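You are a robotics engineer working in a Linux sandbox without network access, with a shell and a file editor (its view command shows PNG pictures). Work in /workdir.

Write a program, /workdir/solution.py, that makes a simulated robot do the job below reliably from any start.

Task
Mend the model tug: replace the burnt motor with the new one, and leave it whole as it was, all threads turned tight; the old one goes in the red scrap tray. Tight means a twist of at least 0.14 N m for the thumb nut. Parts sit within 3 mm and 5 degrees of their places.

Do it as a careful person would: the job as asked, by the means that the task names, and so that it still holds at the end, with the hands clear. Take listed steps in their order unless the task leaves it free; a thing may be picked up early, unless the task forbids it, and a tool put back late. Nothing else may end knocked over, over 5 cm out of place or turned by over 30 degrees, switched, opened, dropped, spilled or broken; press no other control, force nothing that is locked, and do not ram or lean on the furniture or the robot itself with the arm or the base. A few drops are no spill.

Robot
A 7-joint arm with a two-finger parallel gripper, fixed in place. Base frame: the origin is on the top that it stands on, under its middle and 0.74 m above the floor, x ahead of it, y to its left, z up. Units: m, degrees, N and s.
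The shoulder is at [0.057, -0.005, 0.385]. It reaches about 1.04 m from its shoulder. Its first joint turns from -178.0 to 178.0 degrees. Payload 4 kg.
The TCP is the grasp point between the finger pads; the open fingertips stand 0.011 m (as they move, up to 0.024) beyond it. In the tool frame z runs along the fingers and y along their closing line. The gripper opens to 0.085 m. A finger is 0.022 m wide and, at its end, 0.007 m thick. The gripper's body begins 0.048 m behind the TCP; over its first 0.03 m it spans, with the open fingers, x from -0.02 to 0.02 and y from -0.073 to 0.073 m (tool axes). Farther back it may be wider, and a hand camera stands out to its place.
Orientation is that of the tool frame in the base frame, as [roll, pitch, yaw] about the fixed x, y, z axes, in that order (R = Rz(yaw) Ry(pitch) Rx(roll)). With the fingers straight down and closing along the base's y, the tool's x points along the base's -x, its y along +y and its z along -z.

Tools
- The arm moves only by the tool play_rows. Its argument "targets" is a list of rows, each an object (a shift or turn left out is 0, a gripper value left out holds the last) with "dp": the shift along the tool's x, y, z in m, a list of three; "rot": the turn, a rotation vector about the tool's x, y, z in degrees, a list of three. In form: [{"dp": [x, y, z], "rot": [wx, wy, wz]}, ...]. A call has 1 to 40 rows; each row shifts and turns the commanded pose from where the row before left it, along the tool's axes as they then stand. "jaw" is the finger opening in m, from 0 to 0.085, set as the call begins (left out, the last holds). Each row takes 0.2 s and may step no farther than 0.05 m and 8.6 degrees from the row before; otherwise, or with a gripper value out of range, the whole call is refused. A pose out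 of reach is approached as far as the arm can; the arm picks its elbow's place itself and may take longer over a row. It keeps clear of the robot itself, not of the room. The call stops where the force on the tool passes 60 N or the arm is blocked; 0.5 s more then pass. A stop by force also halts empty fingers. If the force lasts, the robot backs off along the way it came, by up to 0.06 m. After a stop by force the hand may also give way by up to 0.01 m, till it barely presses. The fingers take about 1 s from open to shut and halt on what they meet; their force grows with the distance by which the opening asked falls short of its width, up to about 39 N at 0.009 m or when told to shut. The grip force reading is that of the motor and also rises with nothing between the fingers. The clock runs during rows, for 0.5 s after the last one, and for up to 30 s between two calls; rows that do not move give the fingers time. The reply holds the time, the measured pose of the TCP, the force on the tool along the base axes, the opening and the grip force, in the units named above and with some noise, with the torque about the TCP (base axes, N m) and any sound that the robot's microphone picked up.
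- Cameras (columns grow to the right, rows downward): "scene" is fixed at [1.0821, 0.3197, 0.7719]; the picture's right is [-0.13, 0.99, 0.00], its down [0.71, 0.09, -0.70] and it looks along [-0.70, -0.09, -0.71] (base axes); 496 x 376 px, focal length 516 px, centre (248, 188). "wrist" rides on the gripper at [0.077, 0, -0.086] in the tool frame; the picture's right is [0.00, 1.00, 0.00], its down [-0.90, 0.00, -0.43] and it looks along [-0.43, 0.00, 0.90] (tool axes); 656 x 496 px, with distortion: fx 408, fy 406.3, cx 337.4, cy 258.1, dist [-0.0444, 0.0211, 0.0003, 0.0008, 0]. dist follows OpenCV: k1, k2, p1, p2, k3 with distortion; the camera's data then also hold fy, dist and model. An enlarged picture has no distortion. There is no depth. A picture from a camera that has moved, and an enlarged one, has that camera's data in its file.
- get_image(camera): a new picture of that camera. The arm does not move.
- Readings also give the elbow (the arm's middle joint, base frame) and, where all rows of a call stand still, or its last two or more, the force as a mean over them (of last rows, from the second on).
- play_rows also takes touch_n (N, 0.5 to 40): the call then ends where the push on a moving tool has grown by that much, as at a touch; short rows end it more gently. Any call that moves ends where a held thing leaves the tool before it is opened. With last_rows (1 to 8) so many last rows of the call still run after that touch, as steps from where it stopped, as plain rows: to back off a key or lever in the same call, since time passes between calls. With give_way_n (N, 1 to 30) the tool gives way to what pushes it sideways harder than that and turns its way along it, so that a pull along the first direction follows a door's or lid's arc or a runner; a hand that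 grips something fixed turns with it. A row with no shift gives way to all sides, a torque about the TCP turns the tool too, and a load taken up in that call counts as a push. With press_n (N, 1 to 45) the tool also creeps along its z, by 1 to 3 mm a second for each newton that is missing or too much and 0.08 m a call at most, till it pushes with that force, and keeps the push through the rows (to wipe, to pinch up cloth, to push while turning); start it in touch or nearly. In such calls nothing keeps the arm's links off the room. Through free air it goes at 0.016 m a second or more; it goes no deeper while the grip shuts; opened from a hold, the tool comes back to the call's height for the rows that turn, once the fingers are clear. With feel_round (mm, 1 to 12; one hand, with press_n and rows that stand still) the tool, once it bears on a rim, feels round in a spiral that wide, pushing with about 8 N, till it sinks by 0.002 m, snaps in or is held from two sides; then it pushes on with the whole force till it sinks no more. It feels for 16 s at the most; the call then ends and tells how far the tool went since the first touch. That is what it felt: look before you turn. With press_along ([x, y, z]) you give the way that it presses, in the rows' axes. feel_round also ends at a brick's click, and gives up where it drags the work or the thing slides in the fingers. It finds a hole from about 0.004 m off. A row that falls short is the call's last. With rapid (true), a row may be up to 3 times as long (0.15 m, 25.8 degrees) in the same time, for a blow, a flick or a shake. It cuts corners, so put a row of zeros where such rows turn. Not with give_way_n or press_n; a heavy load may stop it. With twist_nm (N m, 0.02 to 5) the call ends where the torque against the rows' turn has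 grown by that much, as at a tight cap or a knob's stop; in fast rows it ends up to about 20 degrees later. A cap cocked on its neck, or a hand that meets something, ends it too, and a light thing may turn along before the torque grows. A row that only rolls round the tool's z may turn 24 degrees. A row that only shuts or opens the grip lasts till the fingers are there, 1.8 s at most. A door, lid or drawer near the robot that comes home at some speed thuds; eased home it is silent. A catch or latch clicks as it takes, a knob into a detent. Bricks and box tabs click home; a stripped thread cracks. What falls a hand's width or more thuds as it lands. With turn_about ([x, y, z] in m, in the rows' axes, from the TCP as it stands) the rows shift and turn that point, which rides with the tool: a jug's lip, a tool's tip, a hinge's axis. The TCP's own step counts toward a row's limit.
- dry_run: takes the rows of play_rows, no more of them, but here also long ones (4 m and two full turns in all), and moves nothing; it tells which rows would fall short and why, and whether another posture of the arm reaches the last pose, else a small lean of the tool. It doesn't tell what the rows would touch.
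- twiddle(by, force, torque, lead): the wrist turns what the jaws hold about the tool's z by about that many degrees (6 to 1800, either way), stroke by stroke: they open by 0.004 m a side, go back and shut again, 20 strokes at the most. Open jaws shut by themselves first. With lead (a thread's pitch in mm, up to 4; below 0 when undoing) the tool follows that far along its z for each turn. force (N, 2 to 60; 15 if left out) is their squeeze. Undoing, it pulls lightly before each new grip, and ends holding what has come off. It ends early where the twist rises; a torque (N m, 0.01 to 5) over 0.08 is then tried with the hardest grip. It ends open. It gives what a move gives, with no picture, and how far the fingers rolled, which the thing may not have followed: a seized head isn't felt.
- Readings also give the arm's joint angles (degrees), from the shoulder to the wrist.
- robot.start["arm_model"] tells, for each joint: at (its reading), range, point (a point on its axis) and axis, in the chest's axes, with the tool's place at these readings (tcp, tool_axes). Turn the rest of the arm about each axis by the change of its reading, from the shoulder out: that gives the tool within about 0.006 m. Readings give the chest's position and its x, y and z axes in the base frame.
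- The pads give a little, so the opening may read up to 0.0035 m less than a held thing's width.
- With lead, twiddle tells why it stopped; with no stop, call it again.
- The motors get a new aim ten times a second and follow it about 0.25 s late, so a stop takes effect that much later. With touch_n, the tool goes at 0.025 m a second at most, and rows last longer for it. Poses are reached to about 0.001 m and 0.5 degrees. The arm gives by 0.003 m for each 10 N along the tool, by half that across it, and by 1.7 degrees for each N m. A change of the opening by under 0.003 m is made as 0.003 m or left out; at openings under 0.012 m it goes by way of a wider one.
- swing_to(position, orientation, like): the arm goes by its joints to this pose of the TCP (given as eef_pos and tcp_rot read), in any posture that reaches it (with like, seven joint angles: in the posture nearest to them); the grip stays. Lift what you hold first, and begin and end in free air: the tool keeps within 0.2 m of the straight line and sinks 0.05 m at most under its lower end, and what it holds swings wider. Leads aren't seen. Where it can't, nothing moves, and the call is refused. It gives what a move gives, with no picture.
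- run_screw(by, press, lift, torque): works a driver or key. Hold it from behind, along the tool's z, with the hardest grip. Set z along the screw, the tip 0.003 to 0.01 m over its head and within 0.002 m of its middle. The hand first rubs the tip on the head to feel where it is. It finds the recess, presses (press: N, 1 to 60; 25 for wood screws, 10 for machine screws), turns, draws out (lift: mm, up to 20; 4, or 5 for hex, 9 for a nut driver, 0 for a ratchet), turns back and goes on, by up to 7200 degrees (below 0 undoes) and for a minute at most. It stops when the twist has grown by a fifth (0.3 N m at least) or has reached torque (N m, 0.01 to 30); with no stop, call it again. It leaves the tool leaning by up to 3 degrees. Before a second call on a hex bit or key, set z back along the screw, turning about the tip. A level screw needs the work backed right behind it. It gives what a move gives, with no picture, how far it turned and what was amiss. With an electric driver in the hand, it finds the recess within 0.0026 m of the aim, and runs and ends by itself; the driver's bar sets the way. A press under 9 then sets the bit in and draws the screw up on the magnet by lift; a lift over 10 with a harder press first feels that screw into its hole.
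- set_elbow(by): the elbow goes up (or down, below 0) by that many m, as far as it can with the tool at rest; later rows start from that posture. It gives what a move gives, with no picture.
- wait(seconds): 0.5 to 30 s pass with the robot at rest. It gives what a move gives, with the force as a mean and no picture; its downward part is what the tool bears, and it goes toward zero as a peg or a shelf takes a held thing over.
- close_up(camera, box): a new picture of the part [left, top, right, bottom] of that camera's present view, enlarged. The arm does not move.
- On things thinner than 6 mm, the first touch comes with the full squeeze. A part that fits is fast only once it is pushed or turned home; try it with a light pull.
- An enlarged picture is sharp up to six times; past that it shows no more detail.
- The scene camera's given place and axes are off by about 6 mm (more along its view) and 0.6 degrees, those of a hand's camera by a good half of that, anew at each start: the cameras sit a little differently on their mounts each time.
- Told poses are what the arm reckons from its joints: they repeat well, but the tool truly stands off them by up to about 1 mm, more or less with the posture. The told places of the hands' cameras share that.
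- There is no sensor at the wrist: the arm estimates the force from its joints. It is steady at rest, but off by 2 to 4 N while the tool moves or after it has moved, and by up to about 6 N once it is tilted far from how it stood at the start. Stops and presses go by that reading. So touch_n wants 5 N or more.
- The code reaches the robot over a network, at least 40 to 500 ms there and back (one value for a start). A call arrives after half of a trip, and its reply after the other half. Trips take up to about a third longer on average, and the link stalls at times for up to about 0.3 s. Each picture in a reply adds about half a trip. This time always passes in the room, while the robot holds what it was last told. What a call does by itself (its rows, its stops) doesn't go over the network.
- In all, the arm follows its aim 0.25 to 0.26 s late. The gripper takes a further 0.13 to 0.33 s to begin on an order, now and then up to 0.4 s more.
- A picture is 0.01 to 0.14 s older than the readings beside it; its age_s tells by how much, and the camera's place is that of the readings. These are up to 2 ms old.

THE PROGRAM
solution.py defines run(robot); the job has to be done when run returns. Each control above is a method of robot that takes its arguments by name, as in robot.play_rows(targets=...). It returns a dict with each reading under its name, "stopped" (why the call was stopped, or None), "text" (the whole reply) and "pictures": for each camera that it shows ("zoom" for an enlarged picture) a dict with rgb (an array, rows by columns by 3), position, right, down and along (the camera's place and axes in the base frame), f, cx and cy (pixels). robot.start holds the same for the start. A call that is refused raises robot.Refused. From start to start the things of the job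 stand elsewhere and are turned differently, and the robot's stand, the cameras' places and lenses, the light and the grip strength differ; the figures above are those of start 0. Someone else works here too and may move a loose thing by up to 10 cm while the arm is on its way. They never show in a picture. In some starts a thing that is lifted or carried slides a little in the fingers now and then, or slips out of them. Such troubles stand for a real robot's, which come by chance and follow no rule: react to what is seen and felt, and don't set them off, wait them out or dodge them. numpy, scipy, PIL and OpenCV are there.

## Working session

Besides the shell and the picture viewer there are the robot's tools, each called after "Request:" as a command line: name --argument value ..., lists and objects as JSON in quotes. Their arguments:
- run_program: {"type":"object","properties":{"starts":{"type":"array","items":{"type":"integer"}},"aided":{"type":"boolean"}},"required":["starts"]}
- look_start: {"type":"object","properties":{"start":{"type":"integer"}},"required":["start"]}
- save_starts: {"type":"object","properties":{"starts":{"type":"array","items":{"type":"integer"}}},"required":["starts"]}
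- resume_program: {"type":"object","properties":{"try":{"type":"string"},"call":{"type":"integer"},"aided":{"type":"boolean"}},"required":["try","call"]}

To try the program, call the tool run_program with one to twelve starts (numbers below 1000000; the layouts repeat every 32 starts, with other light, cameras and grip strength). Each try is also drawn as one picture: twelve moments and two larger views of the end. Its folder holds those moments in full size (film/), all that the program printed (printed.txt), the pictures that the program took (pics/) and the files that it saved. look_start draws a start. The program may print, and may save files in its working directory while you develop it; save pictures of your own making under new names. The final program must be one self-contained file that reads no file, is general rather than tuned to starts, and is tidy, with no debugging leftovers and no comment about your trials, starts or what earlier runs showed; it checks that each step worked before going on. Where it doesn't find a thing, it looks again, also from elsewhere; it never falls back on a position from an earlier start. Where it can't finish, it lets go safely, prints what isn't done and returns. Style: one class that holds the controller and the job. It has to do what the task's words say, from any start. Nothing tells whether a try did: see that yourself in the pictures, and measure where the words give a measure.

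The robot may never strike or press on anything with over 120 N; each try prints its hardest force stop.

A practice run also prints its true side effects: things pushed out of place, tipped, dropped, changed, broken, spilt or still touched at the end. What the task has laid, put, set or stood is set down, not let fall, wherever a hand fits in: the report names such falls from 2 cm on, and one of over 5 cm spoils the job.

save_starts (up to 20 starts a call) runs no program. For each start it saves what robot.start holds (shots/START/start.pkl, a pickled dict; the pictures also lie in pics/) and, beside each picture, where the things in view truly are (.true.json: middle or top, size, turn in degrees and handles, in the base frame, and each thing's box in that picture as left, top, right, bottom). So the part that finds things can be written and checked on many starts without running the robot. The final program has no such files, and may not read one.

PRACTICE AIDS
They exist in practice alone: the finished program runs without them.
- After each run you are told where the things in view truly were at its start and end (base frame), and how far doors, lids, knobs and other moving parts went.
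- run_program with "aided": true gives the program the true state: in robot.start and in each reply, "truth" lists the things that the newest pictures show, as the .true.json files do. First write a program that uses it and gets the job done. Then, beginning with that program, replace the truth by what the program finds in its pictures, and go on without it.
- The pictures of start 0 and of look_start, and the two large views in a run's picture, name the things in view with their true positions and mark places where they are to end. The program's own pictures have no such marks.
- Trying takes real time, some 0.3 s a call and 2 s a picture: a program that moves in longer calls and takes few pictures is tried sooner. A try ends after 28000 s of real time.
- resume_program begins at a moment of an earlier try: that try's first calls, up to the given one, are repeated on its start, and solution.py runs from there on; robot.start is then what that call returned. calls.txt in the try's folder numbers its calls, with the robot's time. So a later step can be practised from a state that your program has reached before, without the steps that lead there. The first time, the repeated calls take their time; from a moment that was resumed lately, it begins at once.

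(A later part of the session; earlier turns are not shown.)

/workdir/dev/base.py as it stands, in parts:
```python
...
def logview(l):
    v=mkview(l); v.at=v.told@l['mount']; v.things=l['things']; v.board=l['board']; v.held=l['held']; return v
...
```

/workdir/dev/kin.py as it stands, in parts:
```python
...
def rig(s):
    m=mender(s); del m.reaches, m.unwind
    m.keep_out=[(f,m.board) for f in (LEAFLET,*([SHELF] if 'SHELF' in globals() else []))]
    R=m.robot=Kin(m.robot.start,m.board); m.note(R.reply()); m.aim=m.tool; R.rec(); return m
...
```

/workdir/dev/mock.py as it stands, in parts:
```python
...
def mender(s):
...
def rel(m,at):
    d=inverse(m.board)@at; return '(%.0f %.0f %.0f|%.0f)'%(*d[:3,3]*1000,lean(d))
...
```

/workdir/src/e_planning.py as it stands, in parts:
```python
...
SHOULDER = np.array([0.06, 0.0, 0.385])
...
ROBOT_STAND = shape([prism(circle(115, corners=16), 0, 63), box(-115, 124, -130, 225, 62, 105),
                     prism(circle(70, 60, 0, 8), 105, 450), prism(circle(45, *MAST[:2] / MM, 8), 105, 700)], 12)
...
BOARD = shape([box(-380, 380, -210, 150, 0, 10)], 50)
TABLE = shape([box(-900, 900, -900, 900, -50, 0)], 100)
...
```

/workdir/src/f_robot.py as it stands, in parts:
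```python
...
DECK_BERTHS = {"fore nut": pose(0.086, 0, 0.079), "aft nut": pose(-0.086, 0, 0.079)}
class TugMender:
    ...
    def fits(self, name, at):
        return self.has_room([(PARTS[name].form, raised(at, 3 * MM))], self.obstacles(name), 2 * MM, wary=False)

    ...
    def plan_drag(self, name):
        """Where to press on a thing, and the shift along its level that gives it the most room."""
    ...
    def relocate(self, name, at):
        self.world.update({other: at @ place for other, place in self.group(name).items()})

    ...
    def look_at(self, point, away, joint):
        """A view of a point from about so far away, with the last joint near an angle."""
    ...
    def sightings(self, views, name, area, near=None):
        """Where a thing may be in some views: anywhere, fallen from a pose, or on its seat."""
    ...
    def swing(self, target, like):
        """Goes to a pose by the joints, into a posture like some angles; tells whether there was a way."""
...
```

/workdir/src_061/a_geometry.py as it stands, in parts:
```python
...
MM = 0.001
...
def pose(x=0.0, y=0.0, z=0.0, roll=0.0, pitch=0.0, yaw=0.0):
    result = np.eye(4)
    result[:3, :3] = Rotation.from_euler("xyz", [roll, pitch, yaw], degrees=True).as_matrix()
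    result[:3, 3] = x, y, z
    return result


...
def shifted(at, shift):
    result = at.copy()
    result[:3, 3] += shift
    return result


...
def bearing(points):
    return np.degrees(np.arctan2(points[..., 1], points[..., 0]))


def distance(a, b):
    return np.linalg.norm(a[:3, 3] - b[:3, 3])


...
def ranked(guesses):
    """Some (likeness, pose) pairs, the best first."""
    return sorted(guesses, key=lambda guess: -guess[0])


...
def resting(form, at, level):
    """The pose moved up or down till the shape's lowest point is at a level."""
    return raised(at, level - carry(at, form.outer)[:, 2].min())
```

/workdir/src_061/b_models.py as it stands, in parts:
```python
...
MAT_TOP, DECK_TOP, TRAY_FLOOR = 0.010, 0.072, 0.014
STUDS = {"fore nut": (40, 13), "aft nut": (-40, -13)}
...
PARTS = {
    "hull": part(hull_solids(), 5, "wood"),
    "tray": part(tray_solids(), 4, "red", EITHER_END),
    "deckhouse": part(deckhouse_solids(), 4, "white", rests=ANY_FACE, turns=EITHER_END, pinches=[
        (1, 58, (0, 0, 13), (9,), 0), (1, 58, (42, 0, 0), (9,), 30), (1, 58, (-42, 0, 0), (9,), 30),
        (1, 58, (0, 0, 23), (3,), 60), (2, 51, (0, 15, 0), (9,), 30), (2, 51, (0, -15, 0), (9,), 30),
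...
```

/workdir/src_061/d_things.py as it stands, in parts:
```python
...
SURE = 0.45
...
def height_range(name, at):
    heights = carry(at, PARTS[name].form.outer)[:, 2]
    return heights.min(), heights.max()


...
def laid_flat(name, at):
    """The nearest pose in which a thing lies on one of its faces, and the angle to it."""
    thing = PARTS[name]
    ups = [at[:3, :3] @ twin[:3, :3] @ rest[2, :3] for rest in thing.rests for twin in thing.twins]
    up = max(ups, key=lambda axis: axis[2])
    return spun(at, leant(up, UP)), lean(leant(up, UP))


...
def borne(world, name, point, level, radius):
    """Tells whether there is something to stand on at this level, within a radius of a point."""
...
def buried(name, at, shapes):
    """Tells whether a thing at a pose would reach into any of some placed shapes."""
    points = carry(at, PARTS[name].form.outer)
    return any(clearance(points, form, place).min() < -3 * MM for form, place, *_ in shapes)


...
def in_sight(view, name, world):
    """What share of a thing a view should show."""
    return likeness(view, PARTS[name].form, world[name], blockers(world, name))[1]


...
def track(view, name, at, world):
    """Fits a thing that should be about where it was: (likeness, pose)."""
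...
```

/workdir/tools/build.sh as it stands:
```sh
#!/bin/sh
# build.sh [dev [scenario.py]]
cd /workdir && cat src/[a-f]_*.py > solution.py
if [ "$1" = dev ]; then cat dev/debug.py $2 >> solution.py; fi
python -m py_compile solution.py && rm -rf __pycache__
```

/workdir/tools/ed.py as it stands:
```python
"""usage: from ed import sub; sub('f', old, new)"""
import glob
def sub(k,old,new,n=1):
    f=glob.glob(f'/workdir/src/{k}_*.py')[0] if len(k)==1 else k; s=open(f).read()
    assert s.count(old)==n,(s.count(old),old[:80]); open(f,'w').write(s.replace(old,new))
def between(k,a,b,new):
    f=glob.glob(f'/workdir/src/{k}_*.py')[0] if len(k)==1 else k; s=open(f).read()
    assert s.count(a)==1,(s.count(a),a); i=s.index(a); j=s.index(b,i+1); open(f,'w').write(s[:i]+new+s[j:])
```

View /workdir/view/a.png

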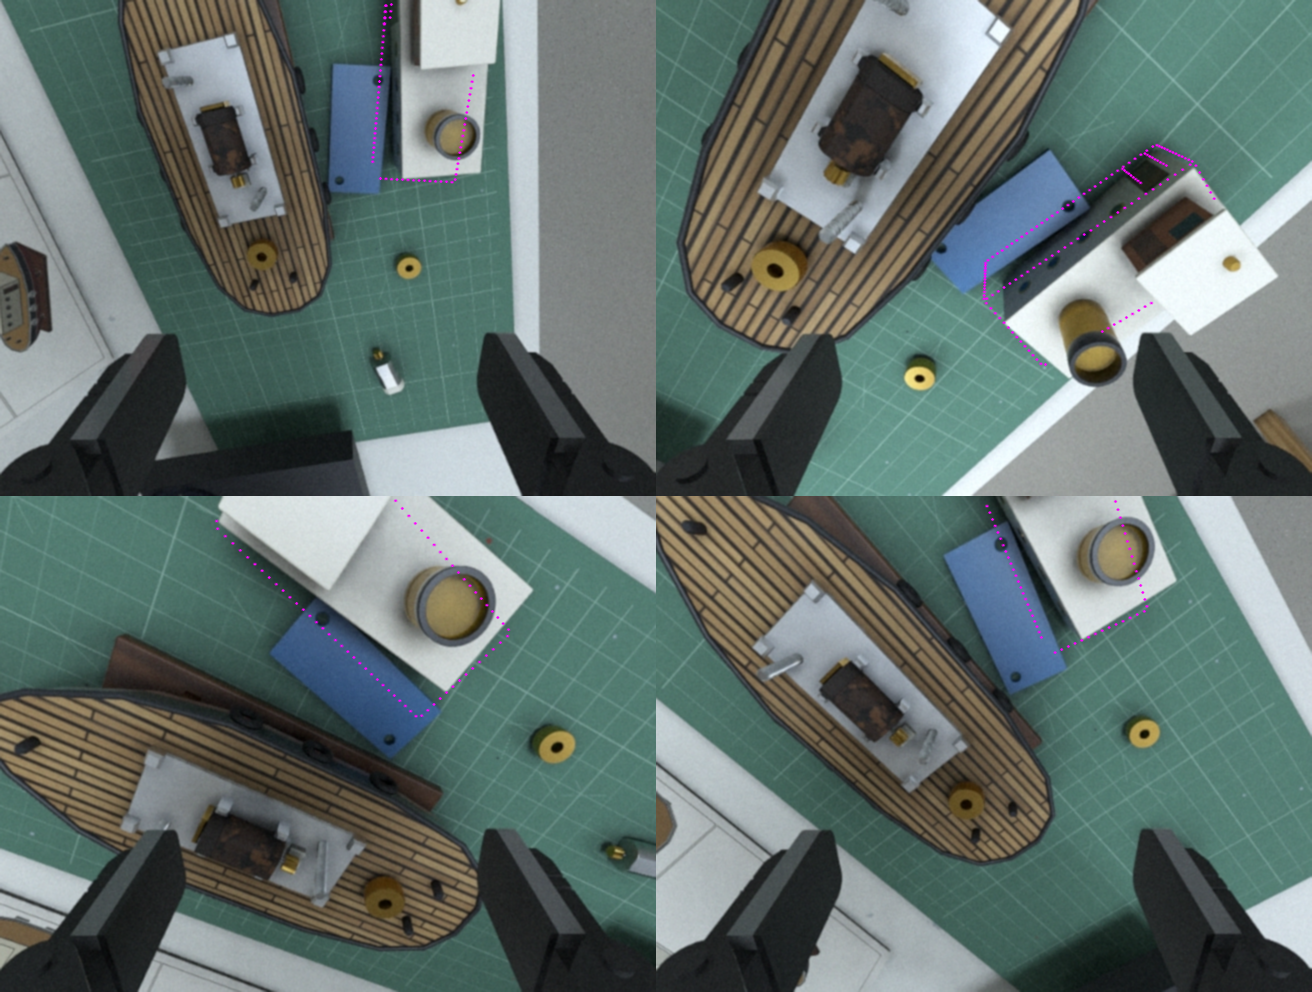

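```bash
cd /workdir && cp -r src src_065 && PYTHONPATH=tools python - <<'EOF'
from ed import sub, between
sub('f', """                view = self.look_at(unseen[0], 0.2, joint)
""", """                view = self.look_at(unseen[0], 0.2, joint)
                self.see_what_was_shoved(view)
""")
sub('f', """    def hiding_places(self, last):
""", """    def see_what_was_shoved(self, view):
        \"\"\"Measures anew the loose things on the mat that a view shows well, since a falling thing may hit them.\"\"\"
        for name, last in list(self.world.items()):
            on_mat = PARTS[name].pinches and height_range(name, last)[0] < MAT_TOP + 2 * MM
            if on_mat and in_sight(view, name, self.world) > 0.3:
                score, at = track(view, name, last, self.world)
                if score > SURE + 0.05 and distance(at, last) > 2 * MM:
                    self.relocate(name, at)

    def hiding_places(self, last):
""")
sub('f', """        found = [(score, at) for score, at in found if not buried(name, at, self.fixtures)]
""", """        found = [(score, at) for score, at in found
                 if distance(at, self.board) < 0.55 and not buried(name, at, self.fixtures)]
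""")
sub('f', """        level = height_range(name, at)[0] - MM

        def room(shift):
""", """        low, propped = height_range(name, at)[0], laid_flat(name, at)[1] > 5
        sliding = resting(form, at, max(low, MAT_TOP * propped))

        def room(shift):
""")
sub('f', """                  and borne(others, name, at[:3, 3] + shift, level, MM)
                  and all(self.fits(name, shifted(at, shift * share)) for share in (0.25, 0.5, 0.75, 1))]
""", """                  and borne(others, name, at[:3, 3] + shift, low - MM, MM)
                  and all(self.fits(name, shifted(sliding, shift * share)) for share in (0.25, 0.5, 0.75, 1))]
""")
EOF
cat > /tmp/t3.py <<'EOF'
import sys; sys.argv=sys.argv[:1]
exec(open('/workdir/dev/kin.py').read())
import warnings; warnings.filterwarnings('ignore')
L=geo.log('065_start3')
m=mender(3); v=logview(L[72]); m.board=v.board; m.world=dict(v.things); m.fixtures=[(ROBOT_STAND,np.eye(4)),(BOARD,m.board),(TABLE,m.board)]
t=time.time(); m.see_what_was_shoved(v); print(time.time()-t, {n:rel(m,a) for n,a in m.world.items()})
print([(round(s,2),rel(m,a)) for s,a in ranked(m.sightings([v],'clamp',(BOARD,m.board),m.board@pose(-.046,-.064,.134,yaw=30)))[:3]])
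vs=[logview(L[k]) for k in (73,74)]; g=m.board@pose(-.023,-.088,.014,yaw=-15)
print([(round(s,2),rel(m,a)) for s,a in ranked(m.sightings(vs,'clamp',(PARTS['clamp'].form,g),g))[:3]])
for s in (9,3,14,1):
    m=rig(s); H=m.board; m.swing(H@pose(z=.25,roll=180),[float(bearing(H[:3,3]-SHOULDER)),30,0,90,0,60,0])
    m.relocate('deckhouse',H@pose(0,-.145,.0355))
    for n in STUDS: m.world[n]=H@DECK_BERTHS[n]
    m.world['clamp']=H@pose(.0055,.1581,.0112,159.7,1.3,3.1)
    tool,sh=m.plan_drag('clamp'); print(s,tool is not None and (rel(m,tool),(inverse(H)[:3,:3]@sh)*1000))
EOF
python /tmp/t3.py
```

```text
0.35834360122680664 {'hull': '(2 0 -0|0)', 'burnt motor': '(2 0 85|0)', 'tray': '(235 50 0|0)', 'new motor': '(-270 -71 21|1)', 'deckhouse': '(2 -154 36|0)', 'wheelhouse': '(35 -160 79|0)', 'funnel': '(-28 -148 81|0)', 'fore nut': '(-151 -111 17|0)', 'aft nut': '(-84 0 79|0)'}
[(np.float64(0.74), '(-23 -88 14|180)'), (np.float64(0.74), '(-23 -88 14|0)'), (np.float64(0.49), '(-16 -72 60|90)')]
[(np.float64(0.73), '(-24 -88 14|180)'), (np.float64(0.71), '(-24 -88 14|0)'), (np.float64(0.71), '(-24 -88 14|0)')]
9 ('(6 148 43|180)', array([ 11.97, -32.89,   0.  ]))
3 ('(6 148 43|180)', array([ 11.97, -32.89,   0.  ]))
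14 ('(6 148 43|180)', array([ 14.79, -31.72,   0.  ]))
1 ('(6 148 43|180)', array([-17.5 , -30.31,   0.  ]))
```

```bash
cd /workdir && tools/build.sh dev dev/sc_drop.py && awk 'length>120' src/*.py
```

```text
(no output)
```

Request:
run_program --starts '[2,5,11,17,22,27,30,31]' --aided true

```text
start 2: the program ran to its end; ended at 1711 s after 821 calls; force stops 0; side effects: none; picture: runs/066_start2/film.png
truly, at the start (base frame, m): new motor middle [0.155, -0.288, 0.02], turned 82.0 degrees; tug deckhouse middle [0.057, -0.51, 0.102], turned -90.0 degrees; tug wheelhouse middle [0.057, -0.544, 0.143], turned -90.0 degrees; yellow funnel middle [0.057, -0.48, 0.143], turned -90.0 degrees; tug tray top [0.107, -0.745, 0.014], turned -90.0 degrees; tug hull middle [0.057, -0.51, 0.062], turned -90.0 degrees; tug repair board middle [0.027, -0.51, 0.005], turned -90.0 degrees
truly, at the end (base frame, m): tug deckhouse middle [0.057, -0.511, 0.102], turned -90.0 degrees; tug wheelhouse middle [0.057, -0.546, 0.143], turned -90.0 degrees; yellow funnel middle [0.056, -0.481, 0.143], turned -94.0 degrees; burnt motor middle [0.107, -0.74, 0.024], turned -90.0 degrees; tug tray top [0.107, -0.746, 0.014], turned -90.0 degrees; tug hull middle [0.057, -0.511, 0.062], turned -90.0 degrees; tug repair board middle [0.027, -0.511, 0.005], turned -90.0 degrees; leaflet middle [0.329, -0.553, 0.133], turned -92.0 degrees; red scrap tray middle [0.107, -0.746, 0.021], turned -90.0 degrees
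drops [('clamp', 'out'), ('deckhouse', 'out'), ('fore nut', 'in')]
Trying again: the deckhouse slipped out of the fingers.
Trying again: the fore nut is not on its stud.
Trying again: the clamp slipped out of the fingers.
Trying again: the clamp slipped out of the fingers.
Trying again: the fore nut slipped out of the fingers.
The tug is mended.
t 1710.4 pics 136 gaps [155.2 197.8 268.4 358.1] forecast miss 31

start 5: the program ran to its end; ended at 1214 s after 704 calls; force stops 0; side effects: none; picture: runs/066_start5/film.png
truly, at the start (base frame, m): new motor middle [0.277, -0.115, 0.02], turned 117.0 degrees; tug deckhouse middle [0.51, -0.043, 0.102], turned 0.0 degrees; tug wheelhouse middle [0.544, -0.043, 0.143], turned 0.0 degrees; yellow funnel middle [0.48, -0.043, 0.143], turned 0.0 degrees; tug tray top [0.745, 0.007, 0.014], turned 0.0 degrees; leaflet middle [0.508, 0.25, 0.133], turned 1.0 degrees; tug hull middle [0.51, -0.043, 0.062], turned 0.0 degrees; tug repair board middle [0.51, -0.073, 0.005], turned 0.0 degrees
truly, at the end (base frame, m): tug deckhouse middle [0.51, -0.043, 0.102], turned 0.0 degrees; tug wheelhouse middle [0.544, -0.043, 0.143], turned 0.0 degrees; yellow funnel middle [0.48, -0.043, 0.143], turned 0.0 degrees; burnt motor middle [0.742, 0.007, 0.024], turned 0.0 degrees; tug tray top [0.745, 0.007, 0.014], turned 0.0 degrees; tug hull middle [0.51, -0.043, 0.062], turned 0.0 degrees; tug repair board middle [0.51, -0.073, 0.005], turned 0.0 degrees; leaflet middle [0.508, 0.25, 0.133], turned 1.0 degrees; red scrap tray middle [0.745, 0.007, 0.021], turned 0.0 degrees
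drops [('fore nut', 'out'), ('new motor', 'in'), ('aft nut', 'out')]
Trying again: the fore nut slipped out of the fingers.
Trying again: the aft nut slipped out of the fingers.
Trying again: the new motor is not where it was.
Trying again: the new motor slipped out of the fingers.
Trying again: the aft nut has moved.
The tug is mended.
t 1213.9 pics 114 gaps [ 94.3  52.1 157.4 339.9] forecast miss 115

start 11: the program ran to its end; ended at 1358 s after 687 calls; force stops 0; side effects: none; picture: runs/066_start11/film.png
truly, at the start (base frame, m): new motor middle [0.264, -0.115, 0.02], turned 44.0 degrees; tug deckhouse middle [0.51, -0.043, 0.102], turned 0.0 degrees; tug wheelhouse middle [0.544, -0.043, 0.143], turned 0.0 degrees; yellow funnel middle [0.48, -0.043, 0.143], turned 0.0 degrees; tug tray top [0.745, 0.007, 0.014], turned 0.0 degrees; leaflet middle [0.544, 0.268, 0.133], turned -15.0 degrees; tug hull middle [0.51, -0.043, 0.062], turned 0.0 degrees
truly, at the end (base frame, m): tug deckhouse middle [0.51, -0.047, 0.102], turned 1.0 degrees; tug wheelhouse middle [0.543, -0.047, 0.143], turned 1.0 degrees; yellow funnel middle [0.48, -0.047, 0.143], turned 2.0 degrees; burnt motor middle [0.741, 0.006, 0.024], turned 0.0 degrees; tug tray top [0.745, 0.007, 0.014], turned 0.0 degrees; tug hull middle [0.509, -0.047, 0.062], turned 1.0 degrees; tug repair board middle [0.51, -0.073, 0.005], turned 0.0 degrees; red scrap tray middle [0.745, 0.007, 0.021], turned 0.0 degrees; leaflet middle [0.544, 0.268, 0.133], turned -15.0 degrees
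drops [('deckhouse', 'out'), ('new motor', 'in'), ('aft nut', 'out')]
Trying again: the deckhouse slipped out of the fingers.
Trying again: the aft nut slipped out of the fingers.
Trying again: the new motor slipped out of the fingers.
Trying again: the new motor stops 2 mm short of its place.
The tug is mended.
t 1357.5 pics 111 gaps [120.4 202.4 246.3 438. ] forecast miss 47

start 17: the program ran to its end; ended at 1581 s after 864 calls; force stops 0; side effects: none; picture: runs/066_start17/film.png
truly, at the start (base frame, m): new motor middle [0.357, 0.298, 0.02], turned -115.0 degrees; tug deckhouse middle [0.462, 0.26, 0.102], turned 45.0 degrees; tug wheelhouse middle [0.486, 0.284, 0.143], turned 45.0 degrees; yellow funnel middle [0.44, 0.238, 0.143], turned 45.0 degrees; tug tray top [0.592, 0.461, 0.014], turned 45.0 degrees; tug hull middle [0.462, 0.26, 0.062], turned 45.0 degrees; tug repair board middle [0.483, 0.238, 0.005], turned 45.0 degrees; leaflet middle [0.324, 0.509, 0.133], turned 41.0 degrees; red scrap tray middle [0.592, 0.461, 0.021], turned 45.0 degrees
truly, at the end (base frame, m): tug deckhouse middle [0.463, 0.26, 0.102], turned 45.0 degrees; tug wheelhouse middle [0.487, 0.284, 0.143], turned 45.0 degrees; yellow funnel middle [0.442, 0.238, 0.143], turned 45.0 degrees; tug hull middle [0.463, 0.26, 0.062], turned 45.0 degrees; tug repair board middle [0.483, 0.239, 0.005], turned 45.0 degrees; leaflet middle [0.324, 0.509, 0.133], turned 41.0 degrees; red scrap tray middle [0.593, 0.462, 0.021], turned 45.0 degrees
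drops [('fore nut', 'out'), ('aft nut', 'out'), ('aft nut', 'in')]
Trying again: the fore nut slipped out of the fingers.
Trying again: the hull is not where it was.
Trying again: the hull is not where it was.
Trying again: the hull is not where it was.
Trying again: the hull is not where it was.
Trying again: the hull is not where it was.
Trying again: the hull is not where it was.
Trying again: the aft nut has moved.
Trying again: the aft nut slipped out of the fingers.
Trying again: the aft nut slipped out of the fingers.
The tug is mended.
t 1580.5 pics 153 gaps [ 99.7 180.3 238.8 447. ] forecast miss 35

start 22: the program ran to its end; ended at 2306 s after 952 calls; force stops 0; side effects: none; picture: runs/066_start22/film.png
truly, at the start (base frame, m): new motor middle [0.35, 0.061, 0.02], turned 61.0 degrees; tug deckhouse middle [0.51, -0.043, 0.102], turned 0.0 degrees; tug wheelhouse middle [0.544, -0.043, 0.143], turned 0.0 degrees; yellow funnel middle [0.48, -0.043, 0.143], turned 0.0 degrees; tug tray top [0.745, 0.007, 0.014], turned 0.0 degrees; tug hull middle [0.51, -0.043, 0.062], turned 0.0 degrees; tug repair board middle [0.51, -0.073, 0.005], turned 0.0 degrees; red scrap tray middle [0.745, 0.007, 0.021], turned 0.0 degrees
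truly, at the end (base frame, m): tug deckhouse middle [0.511, -0.046, 0.102], turned 0.0 degrees; tug wheelhouse middle [0.545, -0.045, 0.143], turned 1.0 degrees; yellow funnel middle [0.481, -0.046, 0.143], turned 2.0 degrees; burnt motor middle [0.743, 0.006, 0.024], turned 0.0 degrees; tug tray top [0.746, 0.007, 0.014], turned 0.0 degrees; tug hull middle [0.511, -0.045, 0.062], turned 0.0 degrees; tug repair board middle [0.511, -0.073, 0.005], turned 0.0 degrees; red scrap tray middle [0.746, 0.007, 0.021], turned 0.0 degrees; leaflet middle [0.532, 0.271, 0.133], turned -2.0 degrees
drops [('fore nut', 'out'), ('deckhouse', 'out'), ('aft nut', 'out')]
Trying again: the deckhouse slipped out of the fingers.
Trying again: the fore nut slipped out of the fingers.
Trying again: the fore nut has moved.
Trying again: the aft nut slipped out of the fingers.
Trying again: the new motor stops 2 mm short of its place.
Trying again: the fore nut has moved.
The tug is mended.
t 2305.7 pics 165 gaps [ 69.7 108.2 168.7 355.1] forecast miss 14

start 27: the program ran to its end; ended at 1674 s after 850 calls; force stops 0; side effects: none; picture: runs/066_start27/film.png
truly, at the start (base frame, m): new motor middle [0.047, 0.501, 0.02], turned -65.0 degrees; tug deckhouse middle [0.143, 0.51, 0.102], turned 90.0 degrees; tug wheelhouse middle [0.143, 0.544, 0.143], turned 90.0 degrees; yellow funnel middle [0.143, 0.48, 0.143], turned 90.0 degrees; tug tray top [0.093, 0.745, 0.014], turned 90.0 degrees; tug hull middle [0.143, 0.51, 0.062], turned 90.0 degrees; tug repair board middle [0.173, 0.51, 0.005], turned 90.0 degrees
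truly, at the end (base frame, m): tug deckhouse middle [0.143, 0.51, 0.102], turned 90.0 degrees; tug wheelhouse middle [0.143, 0.544, 0.143], turned 90.0 degrees; yellow funnel middle [0.143, 0.48, 0.143], turned 90.0 degrees; burnt motor middle [0.094, 0.741, 0.024], turned 90.0 degrees; tug tray top [0.093, 0.745, 0.014], turned 90.0 degrees; tug hull middle [0.143, 0.51, 0.062], turned 90.0 degrees; tug repair board middle [0.173, 0.51, 0.005], turned 90.0 degrees; leaflet middle [-0.154, 0.486, 0.133], turned 98.0 degrees; red scrap tray middle [0.093, 0.745, 0.021], turned 90.0 degrees
drops [('deckhouse', 'in'), ('aft nut', 'out'), ('clamp', 'out')]
Trying again: the aft nut slipped out of the fingers.
Trying again: the aft nut has moved.
Trying again: the clamp slipped out of the fingers.
Trying again: the burnt motor has moved.
Trying again: the fore nut slipped out of the fingers.
Trying again: the deckhouse slipped out of the fingers.
The tug is mended.
t 1674.1 pics 141 gaps [109.5 180.  320.2 469.8] forecast miss 63

start 30: the program ran to its end; ended at 1286 s after 746 calls; force stops 0; side effects: none; picture: runs/066_start30/film.png
truly, at the start (base frame, m): new motor middle [0.361, 0.082, 0.02], turned -34.0 degrees; tug deckhouse middle [0.462, 0.26, 0.102], turned 45.0 degrees; tug wheelhouse middle [0.486, 0.284, 0.143], turned 45.0 degrees; yellow funnel middle [0.44, 0.238, 0.143], turned 45.0 degrees; tug tray top [0.592, 0.461, 0.014], turned 45.0 degrees; tug hull middle [0.462, 0.26, 0.062], turned 45.0 degrees; tug repair board middle [0.483, 0.238, 0.005], turned 45.0 degrees; leaflet middle [0.25, 0.482, 0.133], turned 48.0 degrees; red scrap tray middle [0.592, 0.461, 0.021], turned 45.0 degrees
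truly, at the end (base frame, m): tug deckhouse middle [0.463, 0.258, 0.102], turned 45.0 degrees; tug wheelhouse middle [0.487, 0.282, 0.143], turned 45.0 degrees; yellow funnel middle [0.442, 0.237, 0.143], turned 37.0 degrees; burnt motor middle [0.59, 0.457, 0.024], turned 45.0 degrees; tug tray top [0.593, 0.461, 0.014], turned 45.0 degrees; tug hull middle [0.463, 0.258, 0.062], turned 45.0 degrees; tug repair board middle [0.483, 0.239, 0.005], turned 45.0 degrees; red scrap tray middle [0.593, 0.461, 0.021], turned 45.0 degrees; leaflet middle [0.25, 0.482, 0.133], turned 48.0 degrees
drops [('clamp', 'in'), ('aft nut', 'out'), ('deckhouse', 'in')]
Trying again: the aft nut slipped out of the fingers.
Trying again: the aft nut slipped out of the fingers.
Trying again: the clamp has moved.
Trying again: the clamp slipped out of the fingers.
Trying again: the deckhouse slipped out of the fingers.
The tug is mended.
t 1286.1 pics 119 gaps [118.9 193.5 234.9 404.1] forecast miss 15

start 31: the program ran to its end; ended at 1776 s after 857 calls; force stops 0; side effects: none; picture: runs/066_start31/film.png
truly, at the start (base frame, m): new motor middle [0.439, 0.093, 0.02], turned 84.0 degrees; tug deckhouse middle [0.462, 0.26, 0.102], turned 45.0 degrees; tug wheelhouse middle [0.486, 0.284, 0.143], turned 45.0 degrees; yellow funnel middle [0.44, 0.238, 0.143], turned 45.0 degrees; tug tray top [0.592, 0.461, 0.014], turned 45.0 degrees
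truly, at the end (base frame, m): tug deckhouse middle [0.46, 0.26, 0.102], turned 45.0 degrees; tug wheelhouse middle [0.484, 0.284, 0.143], turned 45.0 degrees; yellow funnel middle [0.439, 0.238, 0.143], turned 45.0 degrees; burnt motor middle [0.587, 0.457, 0.024], turned 45.0 degrees; tug tray top [0.592, 0.461, 0.014], turned 45.0 degrees; tug hull middle [0.46, 0.26, 0.062], turned 45.0 degrees; tug repair board middle [0.483, 0.239, 0.005], turned 45.0 degrees; red scrap tray middle [0.592, 0.461, 0.021], turned 45.0 degrees; leaflet middle [0.295, 0.559, 0.133], turned 63.0 degrees
drops [('new motor', 'in'), ('clamp', 'in'), ('aft nut', 'in')]
Trying again: the new motor slipped out of the fingers.
Trying again: the new motor stops 3 mm short of its place.
Trying again: the new motor stops 3 mm short of its place.
Trying again: the new motor has moved.
Trying again: the clamp slipped out of the fingers.
Trying again: the clamp is not where it was.
Trying again: the aft nut slipped out of the fingers.
The tug is mended.
t 1775.7 pics 140 gaps [ 95.5 151.5 232.1 411. ] forecast miss 28
```

```bash
cd /workdir && grep -n "DROP" runs/066_start17/detail.txt | cut -c1-150; awk '/DROP fore nut/{f=1} f' runs/066_start17/detail.txt | cut -c1-210 | grep -v travel | head -70
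```

```text
69: 276.4 DROP fore nut (57.5 8.6 133.9|-0.2 0.2 -22.5)
315: 918.2 DROP aft nut (-67.0 -6.0 138.0|-0.1 0.1 -43.5)
484:1293.6 DROP aft nut (-86.1 0.6 114.2|0.0 -0.0 -59.8)
 276.4 DROP fore nut (57.5 8.6 133.9|-0.2 0.2 -22.5)
 283.8 put fore nut hull (-450.3 82.1 79.0|0.0 0.0 -104.9) !! InterruptedError('the fore nut slipped out of the fingers')
 291.6 track #23 new motor (-51.9 100.1 19.9|-0.0 -0.0 -160.6)  -> [0.7364 (-52.3 101.1 19.9|-0.0 -0.0 -160.8)]  
 291.6 track #23 deckhouse (0.4 -140.1 35.6|-0.0 -0.0 -14.8)  -> [0.6752 (0.2 -140.2 35.6|-0.0 -0.0 -14.7)]  
 291.6 seek [#23] fore nut  [. (-0.0 -0.0 0.0|0.0 0.0 0.0)] -> [[0.8394 (97.2 2.2 79.1|180.0 -0.0 135.1)] [0.4926 (-20.6 -126.3 110.6|0.3 74.6 36.0)] [0.4888 (-63.6 264.6 21.0|-38.7 90.0 0.0)]]  cpu3
 306.2 seek [#24 #25] fore nut  [. (97.2 2.2 79.1|180.0 -0.0 135.1)] -> [[0.6912 (96.9 2.4 79.1|-180.0 -0.0 135.1)] [0.4848 (94.7 2.6 82.0|17.6 45.4 50.0)] [0.4187 (95.7 2.6 83.0|-42.6 90.0 0.0)]]  cpu3
 306.2 seek [#25 #24] fore nut  [. (97.2 2.2 79.1|180.0 -0.0 135.1)] -> [[0.6912 (96.9 2.4 79.1|-180.0 -0.0 135.1)] [0.4362 (97.8 1.8 82.0|0.4 48.0 -66.5)] [0.4247 (96.5 5.3 80.8|-179.8 82.4 120.0)]]  cpu3
 306.2 track #25 hull (-0.2 0.1 -0.0|-0.0 0.0 0.0)  -> [0.6921 (0.3 -0.1 0.0|-0.0 0.0 -0.0)]  
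 306.2 track #25 clamp (-0.2 0.1 99.0|-0.0 0.0 0.0)  -> [0.8613 (-0.3 -0.2 99.0|-0.0 0.0 0.5)]  
 306.2 track #25 tray (235.0 50.5 0.0|-0.0 0.0 0.0)  -> [0.4897 (234.8 51.5 0.0|-0.0 0.0 -0.0)]  
 306.2 track #24 new motor (-51.9 100.1 19.9|-0.0 -0.0 -160.6)  -> [0.7313 (-51.7 100.3 19.9|-0.0 -0.0 -160.8)]  
 306.2 locate fore nut -> None  cpu13
 306.2 plan fore nut aside -> [grip w21 c23 None (-150.0 -110.0 21.0|-90.0 -60.0 15.0)]  cpu3
 321.2 track #26 hull (-0.2 0.1 -0.0|-0.0 0.0 0.0)  -> [0.4083 (0.1 -0.5 -0.0|-0.0 0.0 0.1)]  
 321.2 pick fore nut grip w21 c23 !! InterruptedError('the hull is not where it was')
 325.8 track #27 new motor (-51.9 100.1 19.9|-0.0 -0.0 -160.6)  -> [0.7287 (-51.8 100.3 19.9|-0.0 -0.0 -161.1)]  
 325.8 track #27 deckhouse (0.4 -140.1 35.6|-0.0 -0.0 -14.8)  -> [0.6746 (0.3 -140.5 35.6|-0.0 -0.0 -14.9)]  
 325.8 seek [#27] hull  [. (-0.0 -0.0 0.0|0.0 0.0 0.0)] -> [[0.361 (13.3 1.9 0.0|-0.0 0.0 0.2)] [0.3162 (0.2 -0.4 0.0|-0.0 0.0 -180.0)] [0.3068 (27.6 -4.3 -0.0|-0.0 -0.0 -179.8)]]  cpu8
 335.6 track #28 new motor (-51.9 100.1 19.9|-0.0 -0.0 -160.6)  -> [0.7292 (-51.7 100.3 19.9|-0.0 -0.0 -160.1)]  
 335.6 track #28 deckhouse (0.4 -140.1 35.6|-0.0 -0.0 -14.8)  -> [0.6663 (0.1 -140.2 35.6|-0.0 0.0 -14.7)]  
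 335.6 seek [#28] hull  [. (-0.0 -0.0 0.0|0.0 0.0 0.0)] -> [[0.2978 (-22.0 -0.9 0.0|0.0 0.0 -4.0)] [0.2891 (7.2 -0.1 0.0|-0.0 0.0 -179.7)] [0.2794 (-13.4 0.7 0.0|0.0 0.0 -177.4)]]  cpu8
 347.1 track #29 new motor (-51.9 100.1 19.9|-0.0 -0.0 -160.6)  -> [0.7652 (-51.5 100.1 19.9|-0.0 -0.0 -160.6)]  
 347.1 seek [#29] hull  [. (-0.0 -0.0 0.0|0.0 0.0 0.0)] -> [[0.3997 (0.5 -0.3 0.0|-0.0 0.0 -0.1)] [0.3993 (0.5 -0.3 0.0|-0.0 0.0 -0.1)] [0.3386 (-32.6 -0.2 -0.0|-0.0 0.0 179.9)]]  cpu5
 355.5 track #30 new motor (-51.9 100.1 19.9|-0.0 -0.0 -160.6)  -> [0.6275 (-52.0 100.6 19.9|-0.0 -0.0 -160.4)]  
 355.5 seek [#30] hull  [. (-0.0 -0.0 0.0|0.0 0.0 0.0)] -> [[0.4344 (0.3 -0.2 0.0|0.0 0.0 -0.0)] [0.4341 (0.3 -0.2 0.0|0.0 0.0 -0.0)] [0.3477 (0.2 3.9 -0.0|-0.0 0.0 2.4)]]  cpu7
 371.3 seek [#31 #32] hull  [. (0.3 -0.2 0.0|0.0 0.0 -0.0)] -> [[0.3118 (13.2 2.6 -0.0|0.0 -0.0 3.9)] [0.2854 (5.2 3.9 0.0|0.0 -0.0 -170.5)] [0.05246 (-75.9 307.1 -0.0|0.0 0.0 -61.5)]]  cpu4
 371.3 seek [#32 #31] hull  [. (0.3 -0.2 0.0|0.0 0.0 -0.0)] -> [[0.6459 (0.6 -0.2 0.0|0.0 0.0 0.0)] [0.3753 (-14.9 -0.2 0.0|-0.0 0.0 -179.9)] [0.375 (0.4 -0.1 0.0|-0.0 0.0 -179.7)]]  cpu8
 371.3 track #31 new motor (-51.9 100.1 19.9|-0.0 -0.0 -160.6)  -> [0.7767 (-51.6 99.7 19.9|-0.0 -0.0 -160.4)]  
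 371.3 track #31 deckhouse (0.4 -140.1 35.6|-0.0 -0.0 -14.8)  -> [0.5821 (0.2 -140.5 35.6|-0.0 -0.0 -15.0)]  
 371.3 track #31 wheelhouse (32.9 -149.5 78.6|0.0 -0.0 -15.1)  -> [0.7226 (32.9 -149.2 78.6|-0.0 -0.0 -14.6)]  
 371.3 track #31 funnel (-28.8 -132.4 81.1|-0.0 -0.0 -14.8)  -> [0.7328 (-28.6 -132.3 81.1|-0.0 -0.0 -14.8)]  
 371.3 track #32 clamp (0.6 -0.2 99.0|0.0 0.0 0.0)  -> [0.7959 (0.3 -0.2 99.0|0.0 0.0 0.7)]  
 371.3 track #32 aft nut (-39.4 -13.2 110.0|0.0 0.0 0.0)  -> [0.8854 (-42.2 -11.4 102.1|-0.0 -0.0 0.0)]  
 371.3 track #31 fore nut (97.7 2.1 79.1|180.0 -0.0 123.1)  -> [0.8406 (97.1 2.0 79.1|180.0 -0.0 123.1)]  
 371.3 locate hull -> None  cpu43
 371.3 plan fore nut aside -> [grip w21 c23 None (-150.0 -110.0 21.0|-90.0 -30.0 15.0)]  cpu2
 391.6 track #33 hull (0.6 -0.2 0.0|0.0 0.0 0.0)  -> [0.39 (0.8 0.0 0.0|0.0 0.0 -0.1)]  
 391.6 pick fore nut grip w21 c23 !! InterruptedError('the hull is not where it was')
 396.2 track #34 new motor (-51.9 100.1 19.9|-0.0 -0.0 -160.6)  -> [0.7408 (-52.0 100.8 19.9|-0.0 -0.0 -161.0)]  
 396.2 track #34 deckhouse (0.4 -140.1 35.6|-0.0 -0.0 -14.8)  -> [0.6713 (0.4 -140.2 35.6|-0.0 -0.0 -14.8)]  
 396.2 seek [#34] hull  [. (-0.0 -0.0 0.0|0.0 0.0 0.0)] -> [[0.3539 (13.9 2.3 0.0|-0.0 0.0 0.2)] [0.3127 (-4.1 -3.8 0.0|-0.0 0.0 -179.9)] [0.2993 (-27.6 0.3 -0.0|-0.0 0.0 -177.1)]]  cpu6
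 404.5 track #35 new motor (-51.9 100.1 19.9|-0.0 -0.0 -160.6)  -> [0.7078 (-51.4 100.3 19.9|-0.0 -0.0 -160.5)]  
 404.5 track #35 deckhouse (0.4 -140.1 35.6|-0.0 -0.0 -14.8)  -> [0.6645 (0.4 -140.3 35.6|-0.0 0.0 -14.7)]  
 404.5 seek [#35] hull  [. (-0.0 -0.0 0.0|0.0 0.0 0.0)] -> [[0.3138 (18.0 1.6 -0.0|-0.0 -0.0 2.6)] [0.3064 (23.3 2.7 -0.0|0.0 -0.0 6.0)] [0.2847 (23.6 -0.6 0.0|0.0 0.0 -0.7)]]  cpu7
 415.7 track #36 new motor (-51.9 100.1 19.9|-0.0 -0.0 -160.6)  -> [0.7765 (-51.6 100.3 19.9|-0.0 -0.0 -160.6)]  
 415.7 seek [#36] hull  [. (-0.0 -0.0 0.0|0.0 0.0 0.0)] -> [[0.339 (-27.7 2.3 0.0|0.0 -0.0 179.4)] [0.3257 (23.0 5.8 -0.0|0.0 -0.0 -0.0)] [0.02683 (144.0 8.3 0.0|-0.0 0.0 16.2)]]  cpu5
 424.6 track #37 new motor (-51.9 100.1 19.9|-0.0 -0.0 -160.6)  -> [0.6312 (-51.8 100.9 19.9|-0.0 -0.0 -161.2)]  
 424.6 seek [#37] hull  [. (-0.0 -0.0 0.0|0.0 0.0 0.0)] -> [[0.4328 (0.6 0.0 0.0|0.0 0.0 -0.0)] [0.4327 (0.6 0.0 0.0|0.0 0.0 -0.0)] [0.4327 (0.6 0.0 0.0|0.0 0.0 -0.0)]]  cpu6
 440.5 seek [#38 #39] hull  [. (0.6 0.0 0.0|0.0 0.0 -0.0)] -> [[0.3228 (12.7 2.9 -0.0|0.0 -0.0 3.9)] [0.2778 (20.1 0.1 0.0|0.0 -0.0 -179.5)] [0.06011 (-74.0 285.5 0.0|0.0 -0.0 -47.1)]]  cpu4
 440.5 seek [#39 #38] hull  [. (0.6 0.0 0.0|0.0 0.0 -0.0)] -> [[0.6385 (0.5 0.1 0.0|0.0 0.0 0.0)] [0.38 (-4.7 0.8 -0.0|-0.0 -0.0 1.4)] [0.3738 (-14.7 0.1 0.0|-0.0 -0.0 -179.8)]]  cpu7
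 440.5 track #38 new motor (-51.9 100.1 19.9|-0.0 -0.0 -160.6)  -> [0.7784 (-51.7 100.0 19.9|-0.0 -0.0 -160.5)]  
 440.5 track #38 deckhouse (0.4 -140.1 35.6|-0.0 -0.0 -14.8)  -> [0.5903 (0.3 -140.2 35.6|-0.0 0.0 -15.0)]  
 440.5 track #38 wheelhouse (32.9 -149.5 78.6|0.0 -0.0 -15.1)  -> [0.7258 (32.9 -148.9 78.6|-0.0 0.0 -14.6)]  
 440.5 track #38 funnel (-28.8 -132.4 81.1|-0.0 -0.0 -14.8)  -> [0.7616 (-28.5 -132.1 81.1|-0.0 -0.0 -14.8)]  
 440.5 track #39 clamp (0.5 0.1 99.0|0.0 0.0 0.0)  -> [0.823 (0.2 -0.2 100.6|2.3 -2.7 0.2)]  
 440.5 track #38 fore nut (97.6 2.4 79.1|180.0 -0.0 123.0)  -> [0.8337 (97.1 2.3 79.1|180.0 -0.0 123.0)]  
 440.5 locate hull -> None  cpu39
 440.5 plan fore nut aside -> [grip w21 c23 None (-150.0 -110.0 21.0|-90.0 -60.0 15.0)]  cpu2
 460.0 track #40 hull (0.5 0.1 0.0|0.0 0.0 0.0)  -> [0.376 (0.7 -0.3 0.0|0.0 0.0 0.1)]  
 460.0 pick fore nut grip w21 c23 !! InterruptedError('the hull is not where it was')
 464.8 track #41 new motor (-51.9 100.1 19.9|-0.0 -0.0 -160.6)  -> [0.7428 (-52.1 100.7 19.9|-0.0 -0.0 -160.8)]  
 464.8 track #41 deckhouse (0.4 -140.1 35.6|-0.0 -0.0 -14.8)  -> [0.6747 (0.2 -140.3 35.6|-0.0 -0.0 -14.9)]  
 464.8 seek [#41] hull  [. (-0.0 -0.0 0.0|0.0 0.0 0.0)] -> [[0.3629 (13.9 2.2 0.0|-0.0 -0.0 0.2)] [0.3041 (27.3 -4.0 -0.0|-0.0 -0.0 -179.8)] [0.2883 (0.0 10.1 0.0|0.0 0.0 6.0)]]  cpu7
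 473.7 track #42 new motor (-51.9 100.1 19.9|-0.0 -0.0 -160.6)  -> [0.7252 (-51.8 100.1 19.9|-0.0 -0.0 -160.2)]  
 473.7 track #42 deckhouse (0.4 -140.1 35.6|-0.0 -0.0 -14.8)  -> [0.6848 (0.0 -140.6 35.6|-0.0 0.0 -14.7)]  
 473.7 seek [#42] hull  [. (-0.0 -0.0 0.0|0.0 0.0 0.0)] -> [[0.3154 (22.8 -0.4 0.0|-0.0 0.0 0.0)] [0.2851 (-12.0 -0.4 0.0|-0.0 0.0 180.0)] [0.2817 (12.4 -0.7 0.0|0.0 0.0 -1.5)]]  cpu7
 485.2 track #43 new motor (-51.9 100.1 19.9|-0.0 -0.0 -160.6)  -> [0.7605 (-51.6 100.3 19.9|-0.0 -0.0 -160.5)]  
 485.2 seek [#43] hull  [. (-0.0 -0.0 0.0|0.0 0.0 0.0)] -> [[0.3835 (0.3 -0.1 0.0|-0.0 0.0 -0.2)] [0.3408 (-33.9 0.0 -0.0|-0.0 0.0 179.7)] [0.2967 (-4.7 1.9 0.0|0.0 -0.0 -0.5)]]  cpu5
 493.6 track #44 new motor (-51.9 100.1 19.9|-0.0 -0.0 -160.6)  -> [0.615 (-52.1 100.2 19.9|-0.0 -0.0 -159.1)]  
 493.6 seek [#44] hull  [. (-0.0 -0.0 0.0|0.0 0.0 0.0)] -> [[0.4416 (0.2 -0.3 0.0|0.0 0.0 -0.0)] [0.3881 (0.2 1.4 0.0|0.0 0.0 1.0)] [0.3344 (-12.5 -6.1 -0.0|0.0 -0.0 180.0)]]  cpu5
```

```bash
cd /workdir && grep -n -B12 -A14 "not on its stud" runs/066_start2/detail.txt | cut -c1-210 | head -60; echo; grep -h "FORECAST\|ASTRAY\|STOP\|SHORT\|SOUND" runs/066_*/detail.txt | cut -c1-130 | awk '{print $2,$3,$4,$5,$6,$7}' | sort | uniq -c | sort -rn | head -30
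```

```text
59- 253.0 lower (-0.0 -140.3 84.1|180.0 -0.2 0.3) [8 8] -> -0.0008 [-1.4, -0.3, -1.4] 
60- 253.0 track_held #18 deckhouse (1.2 -140.3 59.8|0.0 0.0 0.1)  -> [0.854 (1.2 -140.6 59.8|0.0 0.0 0.0)]  
61- 257.8 lower (-0.0 -140.0 59.1|180.0 -0.2 0.4) [7 7] 0.004 -> 0.0003 [-1.1, -0.3, 1.4] 
62- 261.0 track #19 deckhouse (0.0 -140.0 35.6|0.0 0.0 -0.0)  -> [0.9715 (0.2 -139.3 35.6|0.0 0.0 0.1)]  
63- 261.0 track #19 wheelhouse (34.2 -139.3 78.6|0.0 0.0 0.1)  -> [0.8299 (34.4 -138.8 78.2|0.0 -0.0 0.3)]  
64- 261.0 track #19 funnel (-29.8 -139.4 81.1|0.0 0.0 0.1)  -> [0.8422 (-30.2 -139.4 81.1|-0.0 -0.0 0.1)]  
65- 261.0 put deckhouse None (0.0 -140.0 35.6|0.0 0.0 0.0) -> None  
66- 261.0 bring deckhouse aside -> None  cpu67
67- 261.0 bring wheelhouse seat -> None  
68- 261.0 bring funnel seat -> None  
69- 265.3 travel (39.8 13.0 167.3|180.0 0.0 17.1) 0.033 -> None j3 -26 j5 24 j6 54 j7 -2 pred 16 
70- 265.3 track #20 hull (-0.6 -0.2 -0.0|0.0 -0.0 -0.1)  -> [0.6405 (-0.3 2.2 -0.0|-0.0 -0.0 0.2)]  
71: 265.3 see_nut fore nut !! InterruptedError('the fore nut is not on its stud')
72: 265.3 unscrew fore nut !! InterruptedError('the fore nut is not on its stud')
73- 270.3 travel (39.7 15.3 280.0|180.0 0.0 1.3) 0.085 -> None j3 -25 j5 17 j6 68 j7 -12 pred 0 
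74- 270.3 track #21 new motor (-227.1 98.9 19.9|-0.0 -0.0 172.0)  -> [0.8209 (-226.9 98.9 19.9|-0.0 -0.0 172.4)]  
75- 270.3 track #21 deckhouse (0.2 -139.3 35.6|0.0 0.0 0.1)  -> [0.6624 (0.1 -139.2 35.6|-0.0 -0.0 0.2)]  
76- 270.3 seek [#21] fore nut  [. (0.0 0.0 0.0|0.0 0.0 0.0)] -> [[0.5263 (-95.7 245.9 21.0|146.8 90.0 0.0)] [0.49 (-96.1 245.7 21.0|-28.0 90.0 0.0)] [0.4791 (-22.5 -131.5 110.9|8.5 58.9 46.6)]]  cpu2
77- 279.0 travel (40.0 13.0 187.1|180.0 0.0 51.1) 0.085 -> None j3 -34 j5 30 j6 58 j7 28 pred 50 
78- 286.0 travel (40.0 13.0 187.1|180.0 0.0 -48.9) 0.085 -> None j3 -10 j5 8 j6 54 j7 -56 pred -50 
79- 286.0 seek [#22 #23] fore nut  [. (40.0 13.0 110.0|-0.0 -0.0 0.2)] -> [[0.8347 (39.9 12.8 110.1|-0.0 0.0 90.0)] [0.4447 (37.0 9.4 113.0|19.1 44.9 75.6)] [0.4425 (37.0 9.4 113.0|-0.2 48.0 47.9)]]  cpu4
80- 286.0 seek [#23 #22] fore nut  [. (40.0 13.0 110.0|-0.0 -0.0 0.2)] -> [[0.8358 (39.9 12.9 110.1|-0.0 0.0 90.0)] [0.5059 (37.3 16.8 113.0|-20.0 44.6 -85.3)] [0.5019 (37.0 16.6 113.0|15.9 45.9 -33.2)]]  cpu4
81- 286.0 track #22 hull (-0.3 2.2 -0.0|-0.0 -0.0 0.2)  -> [0.6819 (-0.0 -0.3 -0.0|-0.0 -0.0 -0.0)]  
82- 286.0 track #22 clamp (-0.0 -0.3 99.0|-0.0 -0.0 -0.0)  -> [0.7747 (-0.1 -0.2 99.0|-0.0 -0.0 0.1)]  
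83- 286.0 track #22 aft nut (-40.0 -13.3 110.0|-0.0 -0.0 -0.0)  -> [0.8239 (-39.9 -13.0 110.0|-0.0 -0.0 -0.0)]  
84- 286.0 track #22 funnel (-30.2 -139.4 81.1|-0.0 -0.0 0.1)  -> [0.7562 (-29.7 -138.8 81.1|-0.0 -0.0 0.1)]  
85- 286.0 locate fore nut -> None  cpu14
86- 299.5 travel (40.0 13.0 167.3|180.0 0.0 -48.8) 0.033 -> None j3 -9 j5 8 j6 51 j7 -56 pred -50 

     36 SHORT row 1   
      1 STOP stopped in row 8: the
      1 STOP stopped in row 3: the
      1 FORECAST off 65 mm [15.7, 40.5,
      1 FORECAST off 63 mm [106.6, 56.9,
      1 FORECAST off 47 mm [-113.4, 82.3,
      1 FORECAST off 44 mm [108.3, 59.0,
      1 FORECAST off 35 mm [-49.7, 66.1,
      1 FORECAST off 31 mm [-123.1, 59.3,
      1 FORECAST off 28 mm [-17.3, 48.0,
      1 FORECAST off 27 mm [26.4, 69.2,
      1 FORECAST off 27 mm [-1.9, 40.2,
      1 FORECAST off 115 mm [85.9, 21.3,
```

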